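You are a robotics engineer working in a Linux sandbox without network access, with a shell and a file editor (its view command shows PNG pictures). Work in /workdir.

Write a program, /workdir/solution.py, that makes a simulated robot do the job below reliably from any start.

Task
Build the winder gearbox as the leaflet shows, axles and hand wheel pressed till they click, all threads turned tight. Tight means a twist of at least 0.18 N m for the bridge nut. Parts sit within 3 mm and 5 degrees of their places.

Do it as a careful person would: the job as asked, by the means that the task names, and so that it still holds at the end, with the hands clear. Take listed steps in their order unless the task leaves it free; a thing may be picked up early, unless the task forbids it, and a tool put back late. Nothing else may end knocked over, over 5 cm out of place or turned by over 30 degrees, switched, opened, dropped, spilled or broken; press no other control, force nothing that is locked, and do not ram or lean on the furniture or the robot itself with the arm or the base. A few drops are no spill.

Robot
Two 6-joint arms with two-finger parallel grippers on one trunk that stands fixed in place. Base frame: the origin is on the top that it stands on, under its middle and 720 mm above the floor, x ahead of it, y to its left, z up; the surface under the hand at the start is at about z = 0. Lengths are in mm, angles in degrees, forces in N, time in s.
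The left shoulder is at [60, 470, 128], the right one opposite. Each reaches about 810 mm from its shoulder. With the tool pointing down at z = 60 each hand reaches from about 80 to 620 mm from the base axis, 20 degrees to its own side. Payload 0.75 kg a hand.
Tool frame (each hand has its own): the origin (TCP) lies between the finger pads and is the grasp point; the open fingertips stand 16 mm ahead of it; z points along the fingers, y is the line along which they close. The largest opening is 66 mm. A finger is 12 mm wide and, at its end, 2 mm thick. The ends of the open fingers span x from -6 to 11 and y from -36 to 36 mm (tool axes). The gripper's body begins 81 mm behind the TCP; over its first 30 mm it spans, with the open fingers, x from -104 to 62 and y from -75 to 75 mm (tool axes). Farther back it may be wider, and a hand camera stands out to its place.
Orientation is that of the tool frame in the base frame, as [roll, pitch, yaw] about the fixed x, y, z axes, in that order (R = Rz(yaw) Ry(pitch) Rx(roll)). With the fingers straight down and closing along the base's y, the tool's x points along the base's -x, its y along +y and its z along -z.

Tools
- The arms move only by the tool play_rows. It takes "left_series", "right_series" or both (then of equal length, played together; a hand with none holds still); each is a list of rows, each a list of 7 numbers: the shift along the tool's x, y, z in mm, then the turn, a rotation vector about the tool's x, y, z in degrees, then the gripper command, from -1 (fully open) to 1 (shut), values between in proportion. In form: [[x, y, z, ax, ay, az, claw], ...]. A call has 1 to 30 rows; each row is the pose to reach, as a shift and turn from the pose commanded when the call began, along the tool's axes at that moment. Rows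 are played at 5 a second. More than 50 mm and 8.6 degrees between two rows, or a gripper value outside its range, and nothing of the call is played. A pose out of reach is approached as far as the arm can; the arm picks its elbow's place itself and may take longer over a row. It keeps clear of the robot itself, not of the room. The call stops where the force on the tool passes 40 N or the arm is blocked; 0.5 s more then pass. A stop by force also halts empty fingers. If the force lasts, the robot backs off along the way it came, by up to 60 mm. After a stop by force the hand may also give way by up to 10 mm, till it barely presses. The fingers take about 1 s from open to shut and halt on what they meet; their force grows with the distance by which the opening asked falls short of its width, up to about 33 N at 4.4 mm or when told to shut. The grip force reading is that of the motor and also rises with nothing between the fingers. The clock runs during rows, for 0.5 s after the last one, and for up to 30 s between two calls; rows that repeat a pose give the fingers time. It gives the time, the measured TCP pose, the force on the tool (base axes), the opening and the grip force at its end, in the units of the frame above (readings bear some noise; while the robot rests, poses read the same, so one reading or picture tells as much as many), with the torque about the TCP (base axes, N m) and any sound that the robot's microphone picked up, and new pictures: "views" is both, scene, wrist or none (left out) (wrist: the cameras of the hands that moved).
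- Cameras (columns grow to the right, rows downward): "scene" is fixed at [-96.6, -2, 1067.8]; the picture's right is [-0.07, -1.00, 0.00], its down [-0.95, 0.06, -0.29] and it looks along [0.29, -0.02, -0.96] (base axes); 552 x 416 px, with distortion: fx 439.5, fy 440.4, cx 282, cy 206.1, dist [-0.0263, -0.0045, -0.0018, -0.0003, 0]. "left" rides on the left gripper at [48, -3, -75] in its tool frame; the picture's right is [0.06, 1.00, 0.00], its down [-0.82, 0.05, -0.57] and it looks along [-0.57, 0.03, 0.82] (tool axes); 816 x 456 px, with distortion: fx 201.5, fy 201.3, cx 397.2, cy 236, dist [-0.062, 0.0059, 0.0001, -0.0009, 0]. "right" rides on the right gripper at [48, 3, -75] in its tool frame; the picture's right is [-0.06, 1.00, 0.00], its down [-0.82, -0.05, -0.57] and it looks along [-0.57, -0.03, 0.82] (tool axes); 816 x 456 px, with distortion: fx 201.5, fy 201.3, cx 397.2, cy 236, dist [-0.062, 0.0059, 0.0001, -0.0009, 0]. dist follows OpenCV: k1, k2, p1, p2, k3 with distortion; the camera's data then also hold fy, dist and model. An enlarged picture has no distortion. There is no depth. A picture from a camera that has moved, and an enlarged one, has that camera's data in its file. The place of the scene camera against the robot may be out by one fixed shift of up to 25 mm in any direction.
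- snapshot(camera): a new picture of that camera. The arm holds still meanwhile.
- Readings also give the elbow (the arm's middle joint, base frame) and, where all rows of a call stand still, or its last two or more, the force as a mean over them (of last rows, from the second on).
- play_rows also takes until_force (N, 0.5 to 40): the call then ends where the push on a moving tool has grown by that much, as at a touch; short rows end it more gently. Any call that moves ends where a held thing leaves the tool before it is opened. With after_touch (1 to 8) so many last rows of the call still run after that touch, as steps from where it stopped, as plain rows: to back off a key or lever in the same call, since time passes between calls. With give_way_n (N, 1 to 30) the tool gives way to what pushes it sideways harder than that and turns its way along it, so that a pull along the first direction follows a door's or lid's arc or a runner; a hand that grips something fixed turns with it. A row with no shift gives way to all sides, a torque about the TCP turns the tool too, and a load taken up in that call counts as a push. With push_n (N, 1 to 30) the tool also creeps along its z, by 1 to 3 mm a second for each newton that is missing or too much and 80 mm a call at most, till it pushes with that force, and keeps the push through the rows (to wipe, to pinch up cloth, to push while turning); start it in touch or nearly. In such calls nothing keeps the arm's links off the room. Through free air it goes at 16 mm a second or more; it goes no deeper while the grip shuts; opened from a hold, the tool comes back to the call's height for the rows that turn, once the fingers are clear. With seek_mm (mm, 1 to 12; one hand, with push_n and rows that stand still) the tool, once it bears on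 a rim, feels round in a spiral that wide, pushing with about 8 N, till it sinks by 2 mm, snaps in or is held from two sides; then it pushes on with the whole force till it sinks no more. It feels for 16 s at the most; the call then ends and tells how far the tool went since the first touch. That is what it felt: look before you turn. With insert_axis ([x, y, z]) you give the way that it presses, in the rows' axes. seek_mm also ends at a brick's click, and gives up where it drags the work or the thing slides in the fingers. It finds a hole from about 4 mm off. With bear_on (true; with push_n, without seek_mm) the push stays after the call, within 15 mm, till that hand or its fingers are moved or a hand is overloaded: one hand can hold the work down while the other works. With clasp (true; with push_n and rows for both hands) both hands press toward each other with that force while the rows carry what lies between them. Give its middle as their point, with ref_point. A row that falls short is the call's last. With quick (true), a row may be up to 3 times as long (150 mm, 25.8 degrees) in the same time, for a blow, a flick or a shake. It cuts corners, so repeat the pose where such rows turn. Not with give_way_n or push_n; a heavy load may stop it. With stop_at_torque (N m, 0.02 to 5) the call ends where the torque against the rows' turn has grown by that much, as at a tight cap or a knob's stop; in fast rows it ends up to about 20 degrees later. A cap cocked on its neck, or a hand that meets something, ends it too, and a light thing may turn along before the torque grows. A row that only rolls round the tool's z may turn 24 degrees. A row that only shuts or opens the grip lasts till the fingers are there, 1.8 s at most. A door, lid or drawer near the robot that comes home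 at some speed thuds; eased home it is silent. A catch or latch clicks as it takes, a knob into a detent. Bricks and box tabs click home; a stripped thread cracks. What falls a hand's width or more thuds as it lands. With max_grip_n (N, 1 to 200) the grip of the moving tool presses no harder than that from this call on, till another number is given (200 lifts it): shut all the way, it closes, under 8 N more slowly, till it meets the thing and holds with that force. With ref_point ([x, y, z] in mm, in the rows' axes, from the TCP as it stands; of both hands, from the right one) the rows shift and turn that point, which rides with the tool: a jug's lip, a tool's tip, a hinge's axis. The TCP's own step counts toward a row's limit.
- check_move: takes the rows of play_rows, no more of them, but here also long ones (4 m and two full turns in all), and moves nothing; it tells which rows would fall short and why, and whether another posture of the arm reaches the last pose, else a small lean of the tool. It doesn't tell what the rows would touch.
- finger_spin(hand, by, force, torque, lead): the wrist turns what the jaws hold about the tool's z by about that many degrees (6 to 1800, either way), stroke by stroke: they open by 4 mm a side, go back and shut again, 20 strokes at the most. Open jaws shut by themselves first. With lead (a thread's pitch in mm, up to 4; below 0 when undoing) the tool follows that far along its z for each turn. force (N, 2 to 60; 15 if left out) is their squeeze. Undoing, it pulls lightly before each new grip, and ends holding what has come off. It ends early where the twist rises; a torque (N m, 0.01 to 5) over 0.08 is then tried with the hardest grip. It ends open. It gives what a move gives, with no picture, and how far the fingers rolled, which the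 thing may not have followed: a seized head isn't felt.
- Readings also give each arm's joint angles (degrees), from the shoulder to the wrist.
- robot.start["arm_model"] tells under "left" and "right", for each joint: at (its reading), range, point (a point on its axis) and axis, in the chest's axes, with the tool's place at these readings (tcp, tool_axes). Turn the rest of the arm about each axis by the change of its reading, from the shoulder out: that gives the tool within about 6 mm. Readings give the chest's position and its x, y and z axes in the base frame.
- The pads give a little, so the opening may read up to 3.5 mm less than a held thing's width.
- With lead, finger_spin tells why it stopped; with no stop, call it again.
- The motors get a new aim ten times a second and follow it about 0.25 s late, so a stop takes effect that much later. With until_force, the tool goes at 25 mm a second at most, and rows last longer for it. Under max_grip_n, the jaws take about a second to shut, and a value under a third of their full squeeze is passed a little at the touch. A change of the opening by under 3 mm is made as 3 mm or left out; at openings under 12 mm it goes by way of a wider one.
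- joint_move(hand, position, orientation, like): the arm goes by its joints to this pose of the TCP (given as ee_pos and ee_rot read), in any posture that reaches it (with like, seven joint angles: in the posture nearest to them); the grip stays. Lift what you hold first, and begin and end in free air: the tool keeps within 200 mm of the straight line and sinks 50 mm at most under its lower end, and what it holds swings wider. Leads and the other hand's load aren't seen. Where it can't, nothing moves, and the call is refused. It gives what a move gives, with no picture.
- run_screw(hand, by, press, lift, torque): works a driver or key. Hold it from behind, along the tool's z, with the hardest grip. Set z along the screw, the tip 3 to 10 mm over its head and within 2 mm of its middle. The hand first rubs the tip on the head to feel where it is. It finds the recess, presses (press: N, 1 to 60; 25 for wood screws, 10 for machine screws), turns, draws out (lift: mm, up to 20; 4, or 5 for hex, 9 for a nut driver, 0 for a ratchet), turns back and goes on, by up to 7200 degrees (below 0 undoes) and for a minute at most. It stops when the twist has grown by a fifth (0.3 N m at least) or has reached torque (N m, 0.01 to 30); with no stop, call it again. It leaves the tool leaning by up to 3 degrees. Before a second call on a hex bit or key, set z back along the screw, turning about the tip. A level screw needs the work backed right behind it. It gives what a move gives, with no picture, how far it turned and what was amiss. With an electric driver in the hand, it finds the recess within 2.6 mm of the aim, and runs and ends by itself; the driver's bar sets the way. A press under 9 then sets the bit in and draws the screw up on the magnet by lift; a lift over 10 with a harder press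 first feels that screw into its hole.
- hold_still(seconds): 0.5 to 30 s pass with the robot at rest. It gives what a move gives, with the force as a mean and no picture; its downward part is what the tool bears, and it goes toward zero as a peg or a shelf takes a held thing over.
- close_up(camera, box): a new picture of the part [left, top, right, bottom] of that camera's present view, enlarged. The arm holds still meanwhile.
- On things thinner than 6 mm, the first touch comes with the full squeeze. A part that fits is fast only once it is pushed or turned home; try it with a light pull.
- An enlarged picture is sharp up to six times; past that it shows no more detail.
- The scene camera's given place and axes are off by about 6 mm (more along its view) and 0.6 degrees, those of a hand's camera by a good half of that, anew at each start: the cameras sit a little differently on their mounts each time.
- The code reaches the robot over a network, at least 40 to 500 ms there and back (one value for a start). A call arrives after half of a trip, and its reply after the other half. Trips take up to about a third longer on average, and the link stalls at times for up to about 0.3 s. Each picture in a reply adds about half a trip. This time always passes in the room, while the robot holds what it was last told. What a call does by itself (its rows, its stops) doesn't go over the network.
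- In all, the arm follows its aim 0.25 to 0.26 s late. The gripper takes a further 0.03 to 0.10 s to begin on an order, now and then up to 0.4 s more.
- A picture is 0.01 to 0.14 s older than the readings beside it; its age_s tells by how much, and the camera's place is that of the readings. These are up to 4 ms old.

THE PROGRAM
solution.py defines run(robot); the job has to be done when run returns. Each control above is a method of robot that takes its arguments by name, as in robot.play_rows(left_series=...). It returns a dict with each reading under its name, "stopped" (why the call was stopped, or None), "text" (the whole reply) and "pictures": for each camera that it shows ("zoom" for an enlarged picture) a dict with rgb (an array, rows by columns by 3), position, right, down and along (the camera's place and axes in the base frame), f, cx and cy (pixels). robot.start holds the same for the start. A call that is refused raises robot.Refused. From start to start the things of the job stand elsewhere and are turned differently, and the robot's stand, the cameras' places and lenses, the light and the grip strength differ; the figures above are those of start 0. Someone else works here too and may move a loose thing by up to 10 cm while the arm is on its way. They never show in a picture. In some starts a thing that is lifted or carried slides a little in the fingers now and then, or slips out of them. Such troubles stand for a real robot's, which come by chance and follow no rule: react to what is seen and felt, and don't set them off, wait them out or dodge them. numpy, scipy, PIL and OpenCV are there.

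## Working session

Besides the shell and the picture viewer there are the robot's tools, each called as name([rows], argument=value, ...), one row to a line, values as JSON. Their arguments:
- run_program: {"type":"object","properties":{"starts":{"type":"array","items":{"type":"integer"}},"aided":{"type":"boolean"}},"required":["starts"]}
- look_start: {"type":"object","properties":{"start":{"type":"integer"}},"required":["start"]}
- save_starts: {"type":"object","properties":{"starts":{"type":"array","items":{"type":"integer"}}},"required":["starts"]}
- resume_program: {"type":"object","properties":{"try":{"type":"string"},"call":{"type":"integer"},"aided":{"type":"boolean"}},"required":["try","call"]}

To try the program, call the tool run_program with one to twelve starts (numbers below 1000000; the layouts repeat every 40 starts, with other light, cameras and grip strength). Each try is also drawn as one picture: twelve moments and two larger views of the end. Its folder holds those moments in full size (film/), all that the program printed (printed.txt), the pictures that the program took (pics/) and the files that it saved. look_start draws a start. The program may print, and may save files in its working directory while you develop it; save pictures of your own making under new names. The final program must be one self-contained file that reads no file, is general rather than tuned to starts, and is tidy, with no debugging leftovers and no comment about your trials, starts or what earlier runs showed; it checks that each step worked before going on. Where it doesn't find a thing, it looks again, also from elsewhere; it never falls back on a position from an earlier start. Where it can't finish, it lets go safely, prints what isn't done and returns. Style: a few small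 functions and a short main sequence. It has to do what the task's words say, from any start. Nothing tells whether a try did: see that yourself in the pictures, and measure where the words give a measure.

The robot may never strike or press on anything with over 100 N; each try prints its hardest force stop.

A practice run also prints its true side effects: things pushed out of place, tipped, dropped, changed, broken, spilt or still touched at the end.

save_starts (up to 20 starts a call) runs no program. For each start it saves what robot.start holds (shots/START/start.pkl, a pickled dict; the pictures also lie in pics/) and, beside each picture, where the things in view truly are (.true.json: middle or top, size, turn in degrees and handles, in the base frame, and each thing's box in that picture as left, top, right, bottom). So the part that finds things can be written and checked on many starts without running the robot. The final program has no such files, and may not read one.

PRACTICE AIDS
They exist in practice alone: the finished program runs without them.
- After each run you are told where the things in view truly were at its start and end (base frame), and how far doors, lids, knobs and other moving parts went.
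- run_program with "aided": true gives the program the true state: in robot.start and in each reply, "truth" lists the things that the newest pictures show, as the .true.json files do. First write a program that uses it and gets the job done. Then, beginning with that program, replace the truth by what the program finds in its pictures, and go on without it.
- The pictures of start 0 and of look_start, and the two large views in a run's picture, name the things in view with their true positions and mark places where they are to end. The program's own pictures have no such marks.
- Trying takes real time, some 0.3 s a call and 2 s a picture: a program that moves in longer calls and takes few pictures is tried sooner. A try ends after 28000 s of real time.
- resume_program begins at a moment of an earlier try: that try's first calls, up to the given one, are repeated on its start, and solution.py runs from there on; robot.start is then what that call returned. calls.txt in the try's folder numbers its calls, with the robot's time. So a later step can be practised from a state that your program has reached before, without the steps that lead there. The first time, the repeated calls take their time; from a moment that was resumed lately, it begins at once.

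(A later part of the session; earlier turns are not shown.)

```bash
cd /workdir && cat src/a_math.py src/d_arm.py
```

```text
import re
from collections import namedtuple
from itertools import product

import cv2
import numpy as np
from numpy.linalg import inv, norm
from scipy.ndimage import gaussian_filter1d
from scipy.optimize import least_squares
from scipy.spatial.transform import Rotation

UP = np.array([0.0, 0.0, 1.0])

# ---------------------------------------------------------------- poses (mm, degrees)


def pose(place=(0, 0, 0), turn=(0, 0, 0)):
    """A 4 x 4 pose from a place and a rotation vector."""
    T = np.eye(4)
    T[:3, :3] = cv2.Rodrigues(np.radians(np.array(turn, float)))[0]
    T[:3, 3] = place
    return T


def shift(x, y, z):
    return pose((x, y, z))


def spin(axis, angle):
    return pose(turn=np.eye(3)[axis] * angle)


def twist(x):
    return pose(x[:3], x[3:6])


def untwist(T):
    return np.r_[T[:3, 3], Rotation.from_matrix(T[:3, :3]).as_rotvec(degrees=True)]


def carry(T, points):
    return np.asarray(points, float) @ T[:3, :3].T + T[:3, 3]


def unit(v):
    return v / (norm(v, axis=-1, keepdims=True) + 1e-12)


def heading(v):
    return np.degrees(np.arctan2(v[1], v[0]))


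def wrap(angle):
    return (angle + 180) % 360 - 180


def downward(place, yaw, lean=0):
    """Fingers down, the camera on the side `yaw`; `lean` tips the fingers away from it."""
    return pose(place, (0, 0, yaw)) @ spin(0, 180) @ spin(1, -lean)


# ---------------------------------------------------------------- arm geometry

SHOULDER = np.array([60.0, 470.0, 128.0])
UPPER_ARM, FOREARM, HAND = np.hypot(300, 60), 300.0, 199.7
CRANK = np.degrees(np.arctan2(60, 300))
STIFFNESS = np.array([1.4, 4.5, 3.8, 0.78, 1.55, 0.2])  # N m per degree
FRICTION = np.array([0.35, 0.65, 0.6, 0.2, 0.2, 0.35])  # degrees that a joint trails its aim
WRIST, SHOULDER_ALONE = np.array([0, 0, 0, 1, 1, 1]), np.eye(6)[1]
MOUNT = {1: twist([47.6, -2.9, -74.1, -28.07, -26.45, 83.63]),
         -1: twist([48.0, 3.05, -74.7, -26.86, -28.53, 90.21])}


def links(q, side):
    """The frames after each joint: waist, shoulder, elbow, forearm roll, wrist pitch, tool roll."""
    frames = [pose(SHOULDER * [1, side, 1], (0, 0, q[0]))]
    for step in (spin(1, q[1]), pose((60, 0, 300), (0, q[2] - 90, 0)),
                 pose((FOREARM, 0, 0), (q[3], 0, 0)), spin(1, q[4]),
                 spin(1, 90) @ pose((0, 0, HAND), (0, 0, q[5]))):
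        frames.append(frames[-1] @ step)
    return frames


def tool_at(q, side):
    return links(q, side)[-1]


def wrist_of(T, side):
    return T[:3, 3] - HAND * T[:3, 2] - SHOULDER * [1, side, 1]


def joints_for(T, side):
    wrist = wrist_of(T, side)
    span = norm(wrist)

    def corner(a, b, c):
        return np.degrees(np.arccos(np.clip((a * a + b * b - c * c) / (2 * a * b), -1, 1)))

    waist = heading(wrist)
    shoulder = heading((wrist[2], norm(wrist[:2]))) - corner(UPPER_ARM, span, FOREARM) - CRANK
    elbow = 180 - corner(UPPER_ARM, FOREARM, span) + CRANK
    rest = inv(spin(2, waist) @ spin(1, shoulder + elbow - 90)) @ T @ spin(1, -90)
    return np.r_[waist, shoulder, elbow, Rotation.from_matrix(rest[:3, :3]).as_euler("XYX", degrees=True)]


def levers(q, side, point):
    """Which way and how far this point moves for a degree of each joint."""
    return np.radians([np.cross(frame[:3, axis], point - frame[:3, 3])
                       for frame, axis in zip(links(q, side), (2, 1, 1, 0, 1, 2))])


def leads(q, side, point, force):
    """How far each motor's aim must lead its joint for the arm to exert this force at this point."""
    return np.degrees(levers(q, side, point)) @ force / 1000 / STIFFNESS


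def sag(q):
    """How far each motor's aim must lead its joint to bear the arm's weight."""
    upper, fore = np.sin(np.radians([q[1] + CRANK, q[1] + q[2]]))
    hand = leads(q, 1, carry(tool_at(q, 1), -100 * UP), 5.2 * UP)
    return hand - (0, 0.1 * upper + 0.53 * fore, 0.22 * fore, 0, 0, 0)


# ---------------------------------------------------------------- one arm


class Trouble(Exception):
    """A step went wrong."""


class Arm:
    """Moves in true poses: `fault` holds the offsets of its joints and of its hand."""

    def __init__(self, robot, side, readings):
        self.robot, self.side, self.readings = robot, side, readings
        self.name = "left" if side > 0 else "right"
        self.fault, self.mount = np.zeros(12), MOUNT[side]
        self.astray, self.fingers_seen = True, False
        self.opening, self.command, self.lag = 66.0, None, np.zeros(3)
        self.clicks, self.pops, self.snapped = 0, 0, False

    def call(self, control, **arguments):
        try:
            reply = getattr(self.robot, control)(**arguments)
        except self.robot.Refused as refusal:
            raise Trouble(refusal) from None
        self.readings.update(reply)
        for sound in re.findall("snap|pop", " ".join(re.findall("^heard.*", reply["text"], re.MULTILINE))):
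            self.snapped = sound == "snap"
            self.clicks += 1 if self.snapped else -1
            self.pops += not self.snapped
        return reply

    def reading(self, key):
        return self.readings[f"{self.name}_{key}"]

    @property
    def q(self):
        turn = Rotation.from_euler("xyz", self.reading("ee_rot"), degrees=True).as_rotvec(degrees=True)
        return joints_for(pose(self.reading("ee_pos"), turn), self.side)

    @property
    def T(self):
        return self.tool(self.q, self.fault)

    @property
    def width(self):
        return self.reading("gripper_width")

    @property
    def torque(self):
        return self.reading("moment")[2]

    @property
    def repose(self):
        """The aims under which the arm stays where it is and pushes on nothing."""
        return self.q + sag(self.q)

    def tool(self, q, fault):
        return tool_at(q + fault[:6], self.side) @ twist(fault[6:])

    def levers(self, point):
        return levers(self.q + self.fault[:6], self.side, point)

    def leads(self, point, force):
        return leads(self.q + self.fault[:6], self.side, point, force)

    def aim(self, T):
        q = joints_for(T @ inv(twist(self.fault[6:])), self.side) - self.fault[:6]
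        return q + sag(q)

    def jump(self, q):
        """Goes to these joint aims by the robot's own planner, which also makes the command known."""
        T = tool_at(q, self.side)
        self.call("joint_move", hand=self.name, position=T[:3, 3].tolist(), like=self.reading("joint angles"),
                  orientation=Rotation.from_matrix(T[:3, :3]).as_euler("xyz", degrees=True).tolist())
        self.command, self.astray = q, False

    def series(self, aims):
        """These joint aims as the rows of one call."""
        origin = inv(tool_at(self.command, self.side))
        return {self.name + "_series": [[*untwist(origin @ tool_at(q, self.side)).tolist(), 1 - self.opening / 33] for q in aims]}

    def reaches(self, poses):
        return "fall short" not in self.call("check_move", **self.series(map(self.aim, poses)))["text"]

    def play(self, keys, **options):
        """Plays joint aims, one a row, with more rows between those that lie too far apart."""
        aims = []
        for a, b in zip([self.command, *keys], keys):
            step = untwist(inv(tool_at(a, self.side)) @ tool_at(b, self.side))
            rows = max(norm(step[:3]) / 45, norm(step[3:]) / 8) if any(a[:5] != b[:5]) else 0
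            aims += list(np.linspace(a, b, int(rows) + 2)[1:])
        for batch in (aims[i:i + 30] for i in range(0, len(aims), 30)):
            reply = self.call("play_rows", **self.series(batch), views="none", **options)
            self.command = batch[-1]
            if reply["stopped"] or "out of reach" in reply["text"]:
                self.command, self.astray = self.q + (0 if reply["stopped"] else sag(self.q)), True
                raise Trouble(reply["stopped"] or f"the {self.name} arm does not reach")

    def travel(self, T, rest=2):
        """Goes through free air, swinging round the shoulder, the wrist the way its joints allow."""
        if self.astray:
            self.jump(self.repose)
        start, end, axis = self.command, self.aim(T), SHOULDER * [1, self.side, 0]
        a, b = (tool_at(q, self.side)[:3, 3] - axis for q in (start, end))
        ends = np.array([(np.radians(heading(p)), norm(p[:2]), p[2]) for p in (a, b)])
        turn = abs(end - start)
        count = int(max(norm(np.diff(ends, axis=0) * (ends[:, 1].max(), 1, 1)) / 35, turn.max() / 5,
                        turn[[0, 3, 5]].sum() / 7)) + 1
        aims = []
        for share in np.arange(1, count + 1) / count:
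            angle, radius, z = ends[0] + (ends[1] - ends[0]) * share
            step = tool_at(start + (end - start) * share, self.side)
            step[:3, 3] = axis + (min(radius * np.cos(angle), max(a[0], b[0], 220)), radius * np.sin(angle), z)
            aims.append(joints_for(step, self.side))
        self.play(aims + [end] * rest)

    def glide(self, T, step=10, rest=2, **options):
        """Goes in a straight line from where the tool is, leading each joint by its friction."""
        origin = self.T
        way = untwist(inv(origin) @ T)
        count = int(max(norm(way[:3]) / step, norm(way[3:]) / 5)) + 1
        aims = np.array([self.aim(origin @ twist(way * i / count)) for i in range(count + 1)])
        aims = list(aims[1:] + FRICTION * np.clip((aims[1:] - aims[0]) / 0.15, -1, 1))
        self.play(aims + aims[-1:] * rest, **options)

    def lower(self, T, step=5, rest=1):
        """Glides down through free air and learns how far the fingertips trail."""
        self.glide(pose(-self.lag) @ T, step, rest)
        off = carry(self.T, TIP) - carry(T, TIP)
        self.lag = np.clip(self.lag + off * (0.5, 0.5, 0.7), (-2, -2, -5), (2, 2, 5))

    def centre(self, point, target, within, way=None):
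        """Aims a point of the tool at the target by the wrist alone; returns how far it then has to go along `way`.

        The joints stick and slip, so the fewer of them move, the truer is the way: by default that of the shoulder."""
        aims = np.where(WRIST, self.command, self.repose)
        for _ in range(8):
            place = carry(self.T, point)
            levers = self.levers(place)
            rest, *turns = np.linalg.solve(np.c_[levers[1] if way is None else way, levers[3], levers[4]], target - place)
            off = np.abs(turns) * norm(levers[3:5], axis=1)
            P('  centre', off * np.sign(turns))
            if norm(off) < within:
                break
            aims = aims + np.r_[0, 0, 0, (turns + 0.1 * np.sign(turns)) * (off > within / 2), 0]
            self.play([aims] * 2)
        return rest

    def dip(self, point, target, depth):
        """Lowers a point of the tool so far past the target by the shoulder alone."""
        turn = self.centre(point, target, 0.6) + depth / norm(self.levers(target)[1])
        leads = np.sign(turn) * np.r_[0, np.linspace(0.4, FRICTION[1] + abs(turn), 7)]
        self.play([self.repose + lead * SHOULDER_ALONE for lead in leads])

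    def rise(self, z, rest=0):
        """Lifts the fingertips straight up to this height."""
        self.glide(pose(UP * max(15, z - carry(self.T, TIP)[2])) @ self.T, 15, rest)

    def click(self, point, most):
        """Bears down ever harder till it snaps; returns False if nothing was there to bear on.

        The shoulder does the work; the other joints are led by just what they yield, so that they drag nothing aside."""
        force, base, floor = 0, self.repose, carry(self.T, TIP)[2] - 8
        shoulder = max(self.command[1], base[1] + FRICTION[1])
        while not self.snapped and force < most and self.reading("ft_force")[2] < 33:
            if carry(self.T, TIP)[2] < floor:
                return False
            shoulder += 0.35
            per_newton = self.leads(point, -UP)
            force = max(0, (shoulder - FRICTION[1] - self.repose[1]) / per_newton[1])
            q0 = self.q
            self.play([np.where(SHOULDER_ALONE, shoulder, base + force * per_newton)] * 3)
            P('  bear', force, self.q - q0, self.reading('ft_force'), self.reading('moment'), carry(self.T, TIP) - point)
        P('click', self.snapped, force, self.reading('ft_force'), carry(self.T, TIP) - point)
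        return True

    def ease(self, point):
        """Takes the load off all joints at once and lifts, so that the fingertips have no time to drag."""
        aims = self.repose + self.leads(point, 10 * UP)
        self.play([aims, aims - 2 * SHOULDER_ALONE])

    def push(self, force, point):
        """Bears down on a point harder by this force."""
        lead = self.leads(point, -force * UP)
        self.play([self.command + lead * share for share in (0.5, 1, 1, 1)])

    def roll(self, angle, step, **options):
        """Turns the last joint alone to this angle; returns whether no torque stopped it."""
        angles = np.linspace(self.command[5], angle, int(abs(angle - self.command[5]) / step) + 2)[1:]
        try:
            self.play([np.r_[self.command[:5], a] for a in angles], **options)
        except Trouble as stop:
            if "torque" not in str(stop):
                raise
            return False
        return True

    def grip(self, opening, **options):
        rows = 2 + int(abs(self.width - opening) / 12)
        self.opening = opening
        self.play([self.command] * rows, **options)

    def look(self, points=None):
        """An enlarged picture that takes in these points, or all that lies below the hand."""
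        T, size = self.T @ self.mount, np.array([816, 456])
        uv = np.array([(198, 5), (596, 223)])
        if points is not None:
            p = carry(inv(T), points)
            xy = np.clip(p[:, :2] / np.maximum(p[:, 2:], 1), -2, 2)
            uv = xy * (1 + BARREL * np.minimum((xy ** 2).sum(1, keepdims=True), 3)) * FOCAL + CENTRE
        half = size / 2 * np.clip(((np.ptp(uv, axis=0) + 10) / size).max(), 1 / 6, 0.8)
        middle = np.clip((uv.min(0) + uv.max(0)) / 2, half, size - half)
        box = [int(round(edge)) for edge in (*(middle - half), *(middle + half))]
        picture = self.call("close_up", camera=self.name, box=box)["pictures"]["zoom"]
        return View(picture, T, Thing("fingers", self.T, shape=Fingers(self.width)))

    def find_fingers(self):
        """Learns how the camera sits on its mount from where it sees the fingers."""
        edges = moved(self.T, Fingers(self.width).edges(None))
        view = self.look(carry(self.T, TIP + [(x, y, 0) for x in (-25, 25) for y in (-60, 60)]))
        moves = np.array([move + UP * z for move in grid(9, 1) for z in np.arange(-15, 16, 1.5)]) @ self.T[:3, :3].T
        best = pose(moves[match(view, edges, moves, 0.7).argmax()])
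        found, share = fit(view, best @ self.T @ pose(TIP), moved(best, edges), np.repeat([5, 0.2], 3), (1.5, 1, 0.7))
        if share > 0.6:
            self.mount, self.fingers_seen = pose(TIP) @ inv(found) @ self.T @ self.mount, True


FOCAL, CENTRE, BARREL = 201.5, (397.2, 236), -0.062
```

```bash
cd /workdir && cat src/h_job.py | sed -n 1,320p
```

```text
# ---------------------------------------------------------------- the bench

Step = namedtuple("Step", "name x z entry")  # a seat on the bed, and the height at which the part meets its pin
LEAFLET = [*(Step("axle", i * PITCH, AXLE_FOOT, BED_TOP) for i in range(-2, 3)),
           Step("short spacer", 0, 16, 70), Step("medium spacer", PITCH, 16, 70), Step("long spacer", 2 * PITCH, 16, 70),
           Step("input gear", -2 * PITCH, 16, 70), Step("double gear", -PITCH, 16, 70), Step("double gear", 0, 25, 70),
           Step("double gear", PITCH, 34, 70), Step("output gear", 2 * PITCH, 43, 70),
           Step("pillar", -STUD_X, 16, 78), Step("pillar", STUD_X, 16, 78), Step("bridge", 0, 64, 78),
           Step("nut", -STUD_X, 70, 78), Step("nut", STUD_X, 70, 78), Step("hand wheel", -2 * PITCH, 75, 83)]


class Bench:
    """The two arms and all that is known to stand on the table."""

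    def __init__(self, robot):
        readings = dict(robot.start)
        self.arms = [Arm(robot, side, readings) for side in (1, -1)]
        self.bed, self.rack = Thing("bed", NOWHERE), Thing("rack", NOWHERE)
        self.backdrop, self.rests, self.tours, self.calibrated = 340, [], 0, False
        self.last, self.loose, self.meshed = LEAFLET[0], 0, True
        self.things = [self.bed, self.rack, *(Thing("stud", shift(x, 0, BED_TOP), self.bed) for x in (-STUD_X, STUD_X)),
                       *(Thing("axle", shift(38 * i, 0, AXLE_FOOT), self.rack) for i in range(-2, 3)),
                       *(Thing(step.name, NOWHERE) for step in LEAFLET if step.name != "axle")]

    def others(self, part):
        return [thing for thing in self.things if thing is not part]

    def family(self, part):
        """The part and what rides on it, but for what may turn its teeth any way."""
        return [part] + [thing for thing in self.things if thing.base is part and not thing.shape.toothed]

    def is_free(self, place):
        return all(thing.gap(place + UP) > 5 for thing in self.things)

    def held(self, arm):
        return next((thing for thing in self.things if thing.base is arm), None)

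    def open_steps(self):
        """What is left to do, in order; the farthest axle hole comes first, so that the nearer ones can pass axles on."""
        steps = [step for step in LEAFLET if all(thing.step != step for thing in self.things)]
        axles = sorted((step for step in steps if step.name == "axle"),
                       key=lambda step: -norm(carry(self.bed.T, (step.x, 0, 0)) - SHOULDER))
        return axles + steps[len(axles):]

    @property
    def pops(self):
        return sum(arm.pops for arm in self.arms)

    def unclicked(self):
        fits = [thing for thing in self.things if thing.step and thing.name in ("axle", "hand wheel")]
        return fits if sum(arm.clicks for arm in self.arms) + self.loose < len(fits) else []

    def slack_nuts(self):
        return [thing for thing in self.things if thing.step and thing.name == "nut" and not thing.tight]

    def make_way(self, arm):
        """Parks the other arm; a stop of either arm shifts the commands of both, so both are sent afresh."""
        for other in self.arms:
            parking = downward((250, 470 * other.side, 230), 180)
            if other is not arm and norm((other.T - parking)[:3, 3]) > 40:
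                other.travel(parking, rest=0)
                for each in self.arms:
                    each.astray = True

    def tour(self):
        """Pictures of the whole table top, taken from other places each time."""
        aside = (0, 0, 30, -25)[self.tours % 4]
        self.tours += 1
        for arm in [arm for arm in self.arms if not self.held(arm)]:
            self.make_way(arm)
            arm.opening = 66
            for x, y in ((320, 120), (125, 100), (135, 260), (320, 300), (300, 500)):
                arm.travel(downward((x, (y + aside) * arm.side, 270), 180 + aside), rest=4)
                yield arm.look()


# ---------------------------------------------------------------- handling


def holds(arm, part):
    return abs(arm.width + 1.5 - GRIPS[part.name].width) < 2.7


def approach(move, part, height):
    """The hand's pose with the fingertips so high above the part's foot."""
    yaw = move.pick_yaw
    if part.name == "bridge":
        yaw += wrap(2 * (heading(part.T[:3, 0]) - yaw)) / 2
    return hand_at(part.place + UP * height, yaw, move.lean) @ shift(TIP[0] * (part.name == "nut"), 0, 0)


def hover(bench, move, part):
    bench.make_way(move.arm)
    move.arm.opening = GRIPS[part.name].width + 12
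    move.arm.travel(approach(move, part, CLEAR + 5 - part.place[2]), rest=4)


def unhindered(move, part):
    """The move, with the hand turned a little if the arm's own foot would be in its way down."""
    inward = unit((SHOULDER * [1, move.arm.side, 0] - part.place) * [1, 1, 0])
    heights = np.linspace(CLEAR, GRIPS[part.name].height, 8)
    for margin, turn in product((6, 3, 0), (0, -15, 15, -30, 30)):
        turned = move._replace(pick_yaw=move.pick_yaw + turn)
        if move.arm.reaches(pose(margin * (inward - UP)) @ approach(turned, part, height) for height in heights):
            P('unhindered', margin, turn)
            return turned
    return move


def grasp(bench, move, part):
    hover(bench, move, part)
    arm, grip, move = move.arm, GRIPS[part.name], unhindered(move, part)
    for reach, height, step in ((12, part.shape.height + 8, 20), (3, grip.height, 8)):
        if not locate(bench, arm, part, reach):
            raise Trouble(f"the {part.name} is not where it was")
        arm.lower(approach(move, part, height), step, rest=4 if reach > 3 else 2)
    arm.grip(0)
    held = inv(arm.T) @ part.T
    P('gripped', arm.width, carry(inv(held), TIP))
    if not holds(arm, part):
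        raise Trouble(f"the fingers missed the {part.name}")
    held[1, 3] -= carry(held, UP * grip.height)[1]
    part.origin, part.stance, part.base, part.at = part.T, (move.place_yaw, move.lean), arm, held


def pick(bench, move, part):
    grasp(bench, move, part)
    part.step = None
    move.arm.glide(pose(UP * 20) @ move.arm.T, rest=0)
    move.arm.glide(pose(UP * max(0, CLEAR - part.place[2])) @ move.arm.T, step=30, rest=0)


def let_go(arm, part, base, T):
    arm.glide(arm.T, rest=0)
    arm.grip(arm.width + 12, max_grip_n=200)
    part.base = base
    part.T = T
    arm.rise(CLEAR + 15, rest=3)


def clear_hands(bench):
    """Lifts both hands out of the work and notes what they have lost."""
    for arm in bench.arms:
        part = bench.held(arm)
        if part and not holds(arm, part):
            part.lose()
        if not bench.held(arm):
            arm.grip(min(66, arm.width + 12), max_grip_n=200)
        if carry(arm.T, TIP)[2] < CLEAR + 60:
            arm.rise(CLEAR + 60)


def turned_to_place(part, place):
    """The pose that the held part gets at this place when the hand turns as planned."""
    return pose(place, (0, 0, heading((downward(place, *part.stance) @ part.at)[:3, 0])))


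def set_down(bench, part, T):
    """Stands the held part on the table."""
    arm = part.base
    arm.travel(pose(UP * CLEAR) @ T @ inv(part.at), rest=0)
    arm.glide(pose(UP * 18) @ T @ inv(part.at), step=25, rest=4)
    see_held(arm.look(part.cage(8)), part)
    arm.lower(pose(UP * 5) @ T @ inv(part.at))
    arm.glide(pose(-UP - arm.lag) @ T @ inv(part.at), step=3)
    let_go(arm, part, None, T)


FEELERS = np.array([(0, 0), (0, 0), (-1, 0), (1, 0), (0, 1), (0, -1), (-2, 0), (2, 0), (-3, 0), (3, 0)]) * 1.25


class Fitting:
    """A held part on its way to its seat on the bed."""

    def __init__(self, bench, part, step):
        self.bench, self.arm, self.part, self.step = bench, part.base, part, step
        self.arm.snapped = False

    @property
    def seat(self):
        """The part's pose on the bed: turned as the hand was planned to stand, and so that its teeth mesh."""
        bed, place = self.bench.bed.T, (self.step.x, 0, self.step.z)
        yaw = heading((inv(bed) @ turned_to_place(self.part, carry(bed, place)))[:3, 0]) * (self.part.name != "bridge")
        for gear in self.bench.things if "gear" in self.part.name else ():
            if gear.step and gear.shape.toothed and abs(gear.step.x + PITCH - self.step.x) < 1:
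                yaw -= wrap(24 * yaw + 12 * heading(gear.at[:3, 0]) + 180) / 24
        return pose(place, (0, 0, yaw))

    @property
    def height(self):
        return carry(inv(self.bench.bed.T), self.part.place)[2]

    @property
    def offset(self):
        return norm(carry(inv(self.bench.bed.T @ self.seat), self.part.place)[:2])

    @property
    def clicked(self):
        return self.part.name == "axle" and self.arm.snapped

    @property
    def entered(self):
        return self.clicked or self.height < self.step.entry - (1.2 if self.part.name == "nut" else 3.5)

    def hand(self, z, nudge=pose()):
        return self.bench.bed.T @ shift(0, 0, z - self.step.z) @ self.seat @ nudge @ inv(self.part.at)

    def come_over(self):
        self.bench.make_way(self.arm)
        self.arm.travel(self.hand(max(CLEAR, self.step.entry + 34)), rest=0)

    def line_up(self, above):
        """Holds the part over its seat and looks at both in one picture."""
        arm, part, bed = self.arm, self.part, self.bench.bed
        arm.glide(self.hand(self.step.entry + above), step=12, rest=4)
        if part.name == "input gear":
            arm.grip(0, max_grip_n=3)
        if not holds(arm, part):
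            raise Trouble(f"the {part.name} has slipped")
        view = arm.look(np.vstack([part.cage(6), carry(bed.T, grid(42, 84) + (self.step.x, 0, BED_TOP))]))
        see_held(view, part)
        see_bed(self.bench, view)

    def touch(self, aside):
        """Lowers the part onto its pin or hole, so far off the middle."""
        point, entry = self.part.at[:3, 3], self.step.entry
        self.arm.lower(self.hand(entry + 5) @ shift(*aside, 0), rest=2)
        self.arm.dip(point, carry(self.hand(entry) @ shift(*aside, 0), point), 7)

    def gauge(self):
        """The part rests at the entry's height, which tells how far off it sits along the camera's line of sight."""
        sight = self.part.place - carry(self.arm.T, self.arm.mount[:3, 3])
        tip('gauge', self)
        self.part.T = pose(sight * (self.step.entry - self.height) / sight[2]) @ self.part.T
        self.arm.glide(self.hand(self.step.entry + 14), rest=0)

    def coax(self):
        """Works a part that has caught on the bevel further in; one that bears beside it would only tip."""
        arm = self.arm
        for force in (0, 0, 12, 0) if self.part.name != "input gear" else (0,):
            if self.entered or self.offset > (1.8 if self.height > self.step.entry - 1.5 else 3):
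                break
            if force:
                arm.glide(arm.T, rest=0)
                arm.push(force, self.part.place)
            else:
                arm.glide(pose(-UP * (3 + max(0, arm.lag[2]))) @ arm.T, step=2)
            tip('coax', self)

    def enter(self):
        """Starts the part on its pin or in its hole, feeling round if it does not go at once."""
        part = self.part
        for i, aside in enumerate(FEELERS):
            self.line_up((30, 21, 38)[i % 3] if part.name == "axle" else 18)
            if part.name == "nut":
                self.touch((0, 4.5))
                self.gauge()
            self.touch(aside + (0.15 if part.name == "axle" else 0.6, 0))
            tip('enter', self)
            self.coax()
            if part.name == "input gear":
                see_held(self.arm.look(part.cage(12)), part)
            if self.entered:
                return
            if self.height > self.step.entry + 2:
                self.gauge()
        raise Trouble(f"the {part.name} does not go on")

    def drop(self):
        """Lets the part fall the last bit onto its pin, which a push aside would spring out of the bed."""
        arm, entry = self.arm, self.step.entry
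        self.line_up(18)
        self.line_up(7)
        for _ in range(8):
            if not 2 < self.height - entry < 5:
                arm.glide(pose(UP * np.clip(entry + 3.5 - self.height, -2, 2)) @ arm.T, step=1)
            point = self.part.at[:3, 3]
            arm.centre(point, carry(self.hand(self.height), point), 0.35)
            tip('drop', self)
            if self.height - entry < 6 and self.offset < 0.4:
                break
        arm.grip(arm.width + 5)

    def sink(self):
        """Lowers the part to its seat; one that lands on a neighbour is lifted and turned or shifted a little."""
        turns = [(spin(2, turn), depth) for turn, depth in ((5, 1), (-5, 1), (0, 5), (7.5, 5))]
        shifts = [(shift(x, y, 0), 3) for x, y in ((0, 1.5), (0, -1.5), (1.5, 0), (-1.5, 0))]
        for i, (nudge, depth) in enumerate([(pose(), 1)] + (turns if self.part.shape.toothed else shifts)):
            if i:
                self.arm.glide(self.hand(self.height + 3, nudge), step=2, rest=1)
            self.arm.glide(self.hand(self.step.z - depth, nudge), step=8)
            tip('down' if not i else 'again', self)
            if self.offset > (3 if self.part.name == "axle" else 5):
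                break
            if self.clicked or self.height < self.step.z + (2.5 if self.part.name == "bridge" else 4):
                return
        raise Trouble(f"the {self.part.name} does not go down")

    def click(self):
        """Pushes an axle home, as far as the fingers' hold allows."""
        borne = self.arm.click(self.part.place, 19)
        if not self.clicked and (self.offset > 3 or not borne):
            raise Trouble("the axle is not in its hole")

    def release(self):
        let_go(self.arm, self.part, self.bench.bed, self.bench.bed.T @ self.seat)


THREAD = 2170  # degrees that a nut turns from the top of its stud down to the bridge
TIGHT = 0.27  # N m, with a margin for the reading's noise


def stroke(arm, step, drag):
    """Turns the wrist as far as it goes; returns whether the twist stayed light all the way."""
    while arm.command[5] < 149:
        if not arm.roll(min(150, arm.command[5] + 29.5 * step), step, stop_at_torque=0.15) or arm.torque > drag + 0.15:
            return False
    return True
```

```bash
cd /workdir && cat src/h_job.py | sed -n 321,620p
```

```text
def wrench(arm, drag):
    """Leans on the turn degree by degree; returns whether the twist outgrew the wrist's own drag by enough."""
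    for _ in range(15):
        if arm.torque > drag + TIGHT:
            return True
        arm.roll(arm.command[5] + 1, 2)
    return False


def run_down(arm, nut):
    """Turns the held nut stroke by stroke, following it down its stud, till it is tight."""
    low = min(0, 5 - carry(inv(nut.T), carry(arm.T, TIP))[2]) - 2
    start, drag = pose(UP * (low + min(nut.turned, THREAD) / 360)) @ arm.T, [0.15]
    for count in range(12):
        if count:
            arm.grip(38)
        arm.play([np.r_[arm.aim(pose(-UP * min(nut.turned, THREAD) / 360) @ start)[:5], arm.command[5]]])
        if count:
            arm.roll(-150, 22)
            arm.grip(0)
        if not holds(arm, nut):
            break
        begun = arm.q[5]
        try:
            light = stroke(arm, 10.1 if nut.turned < THREAD - 320 else 2.5, np.median(drag))
        finally:
            nut.turned += arm.q[5] - begun
        P('turned', nut.turned, carry(inv(start), arm.T[:3, 3]), arm.reading('ft_force'), arm.torque)
        if light:
            drag.append(arm.torque)
        elif nut.turned > THREAD - 600 and wrench(arm, np.median(drag)):
            nut.tight = True
            P('tight', nut.turned, arm.torque, np.array(drag), carry(inv(start), arm.T[:3, 3]))
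            return
    raise Trouble("the nut does not come tight")


def tighten(bench, nut):
    """Screws down a nut that has been started on its stud; if it was let go, it is taken afresh."""
    if nut.base is bench.bed:
        grasp(bench, best_move(bench, nut, nut.T, nut.T, [0]), nut)
    arm = nut.base
    try:
        run_down(arm, nut)
    finally:
        let_go(arm, nut, bench.bed, bench.bed.T @ shift(nut.step.x, 0, nut.step.z + max(0, THREAD - nut.turned) / 360))
        see_seated(bench, arm, nut)


def press(bench, part):
    """Presses on a part's top with the shut fingertips; returns whether it is home and has stayed so.

    The hand wheel is met with one edge, right on its middle, or the gear under it would pry its axle loose."""
    wheel = part.name == "hand wheel"
    lean, point = (3, TIP + (4, 0, 0)) if wheel else (0, TIP)

    def top(above=0):
        return carry(part.T, UP * (part.shape.height + above))

    def hand(above, aside=0):
        return downward(top(above) + aside, yaw, lean) @ pose(-point)

    _, yaw, arm = min(((*stance(bench, arm, top(), Grip(0, 0), lean, ALL_ROUND, part), arm) for arm in bench.arms), key=first)
    P('press', part.name, part.at[0, 3], arm.name, yaw)
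    bench.make_way(arm)
    arm.opening, arm.snapped, pops = 0, False, arm.pops
    arm.travel(hand(35), rest=4)
    view = arm.look(carry(bench.bed.T, grid(42, 84) + (part.at[0, 3], 0, 40)))
    see_bed(bench, view)
    leaning = np.zeros(3) if wheel else see_top(bench, view, part)[1]
    P('leaning', leaning)
    arm.lower(hand(20, leaning))
    arm.lower(hand(5, leaning), rest=2)
    arm.dip(point, top(1.5) + leaning, 0)
    if norm(leaning) > 2 and arm.click(top(), 3) and not arm.snapped:
        arm.centre(point, top(1), 1)
    met = arm.click(top(), 36 if wheel else 26)
    P('pushed', (carry(arm.T, point) - top()) @ arm.T[:3, :3])
    arm.ease(top())
    arm.rise(CLEAR + 15)
    return met and (wheel or arm.pops == pops)


class Pinch:
    """Presses the axle under the input gear home: one hand lifts the gear by its wheel, the other pinches the axle."""

    def __init__(self, bench, axle):
        self.bench, self.axle, self.wheel = bench, axle, next(thing for thing in bench.things if thing.name == "hand wheel")
        _, self.arm, self.yaw, self.lift = team_up(bench, axle, self.wheel)
        self.outward, self.meshed = spin(2, self.yaw)[:3, 0], True

    def go(self, back, above=0, step=4):
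        """Brings the fingertips so far short of the axle; returns how high the gear is."""
        self.arm.glide(pose(UP * above) @ beside(self.axle.place, self.yaw, back), step, rest=3)
        height = see_from_side(self.bench, self.arm)
        if back < STANDBY:
            self.arm.centre(TIP, carry(beside(self.axle.place, self.yaw, back), TIP), 1.2, self.outward)
        return height

    def lift_gear(self):
        """Holds the gear up; one that sat on its neighbour's teeth is also turned a little."""
        arm, wheel, seat, perch = self.lift.arm, self.wheel, self.wheel.at, 0 if self.meshed else 8
        arm.opening, wheel.at = 54, pose(UP * perch) @ seat
        arm.travel(approach(self.lift, wheel, 60), rest=4)
        for reach, height, step in ((8, 23, 10), (3, 6, 5)):
            locate(self.bench, arm, wheel, reach)
            arm.lower(approach(self.lift, wheel, height), step, rest=3)
        arm.grip(0, max_grip_n=3)
        arm.glide(wheel.T @ pose(UP * (GEAR_LIFT - perch), UP * 1.5 * perch) @ inv(wheel.T) @ arm.T, step=3)
        arm.play([arm.repose])
        wheel.at = seat

    def reach_in(self):
        """Pinches the axle under the lifted gear; returns whether it has it."""
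        if not all(self.go(back) > 25 for back in (20, 9, 0)):
            return False
        self.arm.snapped = False
        self.arm.grip(0)
        return holds(self.arm, self.axle)

    def bear_down(self):
        """Feels for the hole, in case the axle came up with the gear, and pushes; returns whether it was borne."""
        arm = self.arm
        base, floor = arm.repose, carry(arm.T, TIP)[2] - 5
        q0, tip0 = arm.q, carry(arm.T, TIP)
        for down, aside in (*product([3], (0, 3, -3, 0)), *product(range(6, 28, 3), [0])):
            if arm.snapped or carry(arm.T, TIP)[2] < floor:
                break
            arm.play([base + arm.leads(carry(arm.T, TIP), aside * self.outward - down * UP)] * 3)
            P('RES', down, aside, (arm.q - q0), (carry(arm.T, TIP) - tip0) @ spin(2, self.yaw)[:3, :3], arm.reading('ft_force'), arm.width)
        arm.play([arm.repose] * 2)
        return carry(arm.T, TIP)[2] > floor

    def let_go(self):
        """Draws back with the fingers so close that the gear's teeth cannot drop between them and hook on."""
        self.arm.grip(10)
        self.lift.arm.grip(54, max_grip_n=200)
        self.meshed = self.go(STANDBY) < 5
        self.arm.grip(13)

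    def run(self):
        bench, home = self.bench, False
        bench.make_way(self.arm)
        self.arm.opening = 13
        self.arm.travel(pose(UP * 100) @ beside(self.axle.place, self.yaw, STANDBY), rest=0)
        self.go(STANDBY, 40, 15)
        self.meshed = self.go(STANDBY, 5, 10) < 5
        for _ in range(8):
            pops = bench.pops
            try:
                self.lift_gear()
                if not home and self.reach_in():
                    self.lift.arm.grip(54, max_grip_n=200)
                    home = self.bear_down()
            finally:
                self.let_go()
            home = not bench.unclicked() or home and bench.pops == pops
            P('RES round', home, self.meshed)
            if home and self.meshed:
                break
        bench.meshed = self.meshed
        clear_hands(bench)


# ---------------------------------------------------------------- the job


def fetch(bench, step):
    """Takes up a part for this step; what is out of one hand's reach is passed on by way of a stop."""
    for straight in (False, True):
        goal = bench.bed.T @ shift(step.x, 0, step.z)
        parts = [t for t in bench.things if t.name == step.name and not t.step and t.place[2] > NOWHERE[2, 3] / 2]
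        if not parts:
            raise Trouble(f"the {step.name} is not to be seen")
        part = min(parts, key=lambda part: best_move(bench, part, part.T, goal, LEANS).cost)
        move = next_move(bench, part, goal, straight)
        P('move', part.name, part.place, move.cost, move.arm.name, move[2:5], move.goal is goal)
        pick(bench, move, part)
        if move.goal is goal:
            return part
        if part.name == "axle":
            fitting = Fitting(bench, part, LEAFLET[round(carry(inv(bench.bed.T), move.goal[:3, 3])[0] / PITCH) + 2])
            fitting.come_over()
            fitting.enter()
            fitting.release()
            part.step = fitting.step if fitting.clicked else None
        else:
            set_down(bench, part, turned_to_place(part, move.goal[:3, 3]))
    raise Trouble(f"the {step.name} is out of reach")


def install(bench, step):
    part = next(filter(None, map(bench.held, bench.arms)), None) or fetch(bench, step)
    arm, fitting = part.base, Fitting(bench, part, step)
    checkpoint(bench, 'held')
    try:
        fitting.come_over()
        if part.name == "hand wheel":
            fitting.drop()
        else:
            fitting.enter()
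        if part.name not in ("input gear", "nut", "hand wheel") and not fitting.clicked:
            fitting.sink()
        if part.name == "axle":
            fitting.click()
    except Trouble as trouble:
        P('SLIP?', trouble, arm.width)
        fell_on = not holds(arm, part) and norm((part.place - carry(bench.bed.T, (step.x, 0, 0)))[:2]) < 10
        if not (fell_on or fitting.clicked):
            raise
    part.step, bench.last = step, step
    bench.loose *= step != LEAFLET[-1]
    if part.name != "nut":
        fitting.release()
        see_seated(bench, arm, part)


def click_home(bench):
    """Presses what may have come loose, nearest to the last work first, till every fit has clicked and stayed so.

    The axle under the input gear has to wait for the hand wheel, by which that gear can be lifted."""
    covered = LEAFLET[8] not in bench.open_steps()
    for part in sorted(bench.unclicked(), key=lambda part: (abs(part.step.x - bench.last.x), part.name == "axle")):
        if not (covered and part.step == LEAFLET[0]):
            for _ in range(4):
                if not bench.unclicked() or press(bench, part):
                    break
        elif bench.unclicked() and not bench.open_steps():
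            Pinch(bench, part).run()
    if bench.unclicked():
        P('TROUBLE loose')
        bench.loose += 1


def build(bench):
    while bench.slack_nuts() or bench.unclicked() or bench.open_steps():
        checkpoint(bench, 'tighten' if bench.slack_nuts() else 'click' if bench.unclicked() else bench.open_steps()[0])
        if bench.slack_nuts():
            tighten(bench, bench.slack_nuts()[0])
        elif bench.unclicked() and not any(map(bench.held, bench.arms)):
            click_home(bench)
        else:
            install(bench, bench.open_steps()[0])


def put_back(bench, but=None):
    for part in filter(None, map(bench.held, bench.arms)):
        if part.name != but:
            set_down(bench, part, part.origin)


def work(bench):
    """Builds; after a setback it looks the table over and goes on."""
    for _ in range(LIMIT):
        try:
            if not bench.calibrated:
                calibrate(bench)
            put_back(bench, but="axle")
            survey(bench)
            build(bench)
            return
        except Trouble as trouble:
            print("Setback:", trouble)
            P('TROUBLE', trouble)
            clear_hands(bench)


def withdraw(bench):
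    """Puts back what is still held and parks both hands."""
    clear_hands(bench)
    put_back(bench)
    bench.make_way(None)


def main(bench):
    for stage in (work, withdraw):
        try:
            stage(bench)
        except Trouble as trouble:
            print("Stopped:", trouble)
    undone = [f"fitting the {step.name}" for step in bench.open_steps()]
    if bench.loose or bench.unclicked():
        undone.append("clicking every axle and the hand wheel home")
    if not bench.meshed:
        undone.append("meshing the input gear")
    if bench.slack_nuts():
        undone.append("turning both nuts tight")
    print("Not done: " + ", ".join(undone) if undone else "The gearbox is built.")
    P('DONE' if not undone else 'TROUBLE undone %s' % undone[:2])
```

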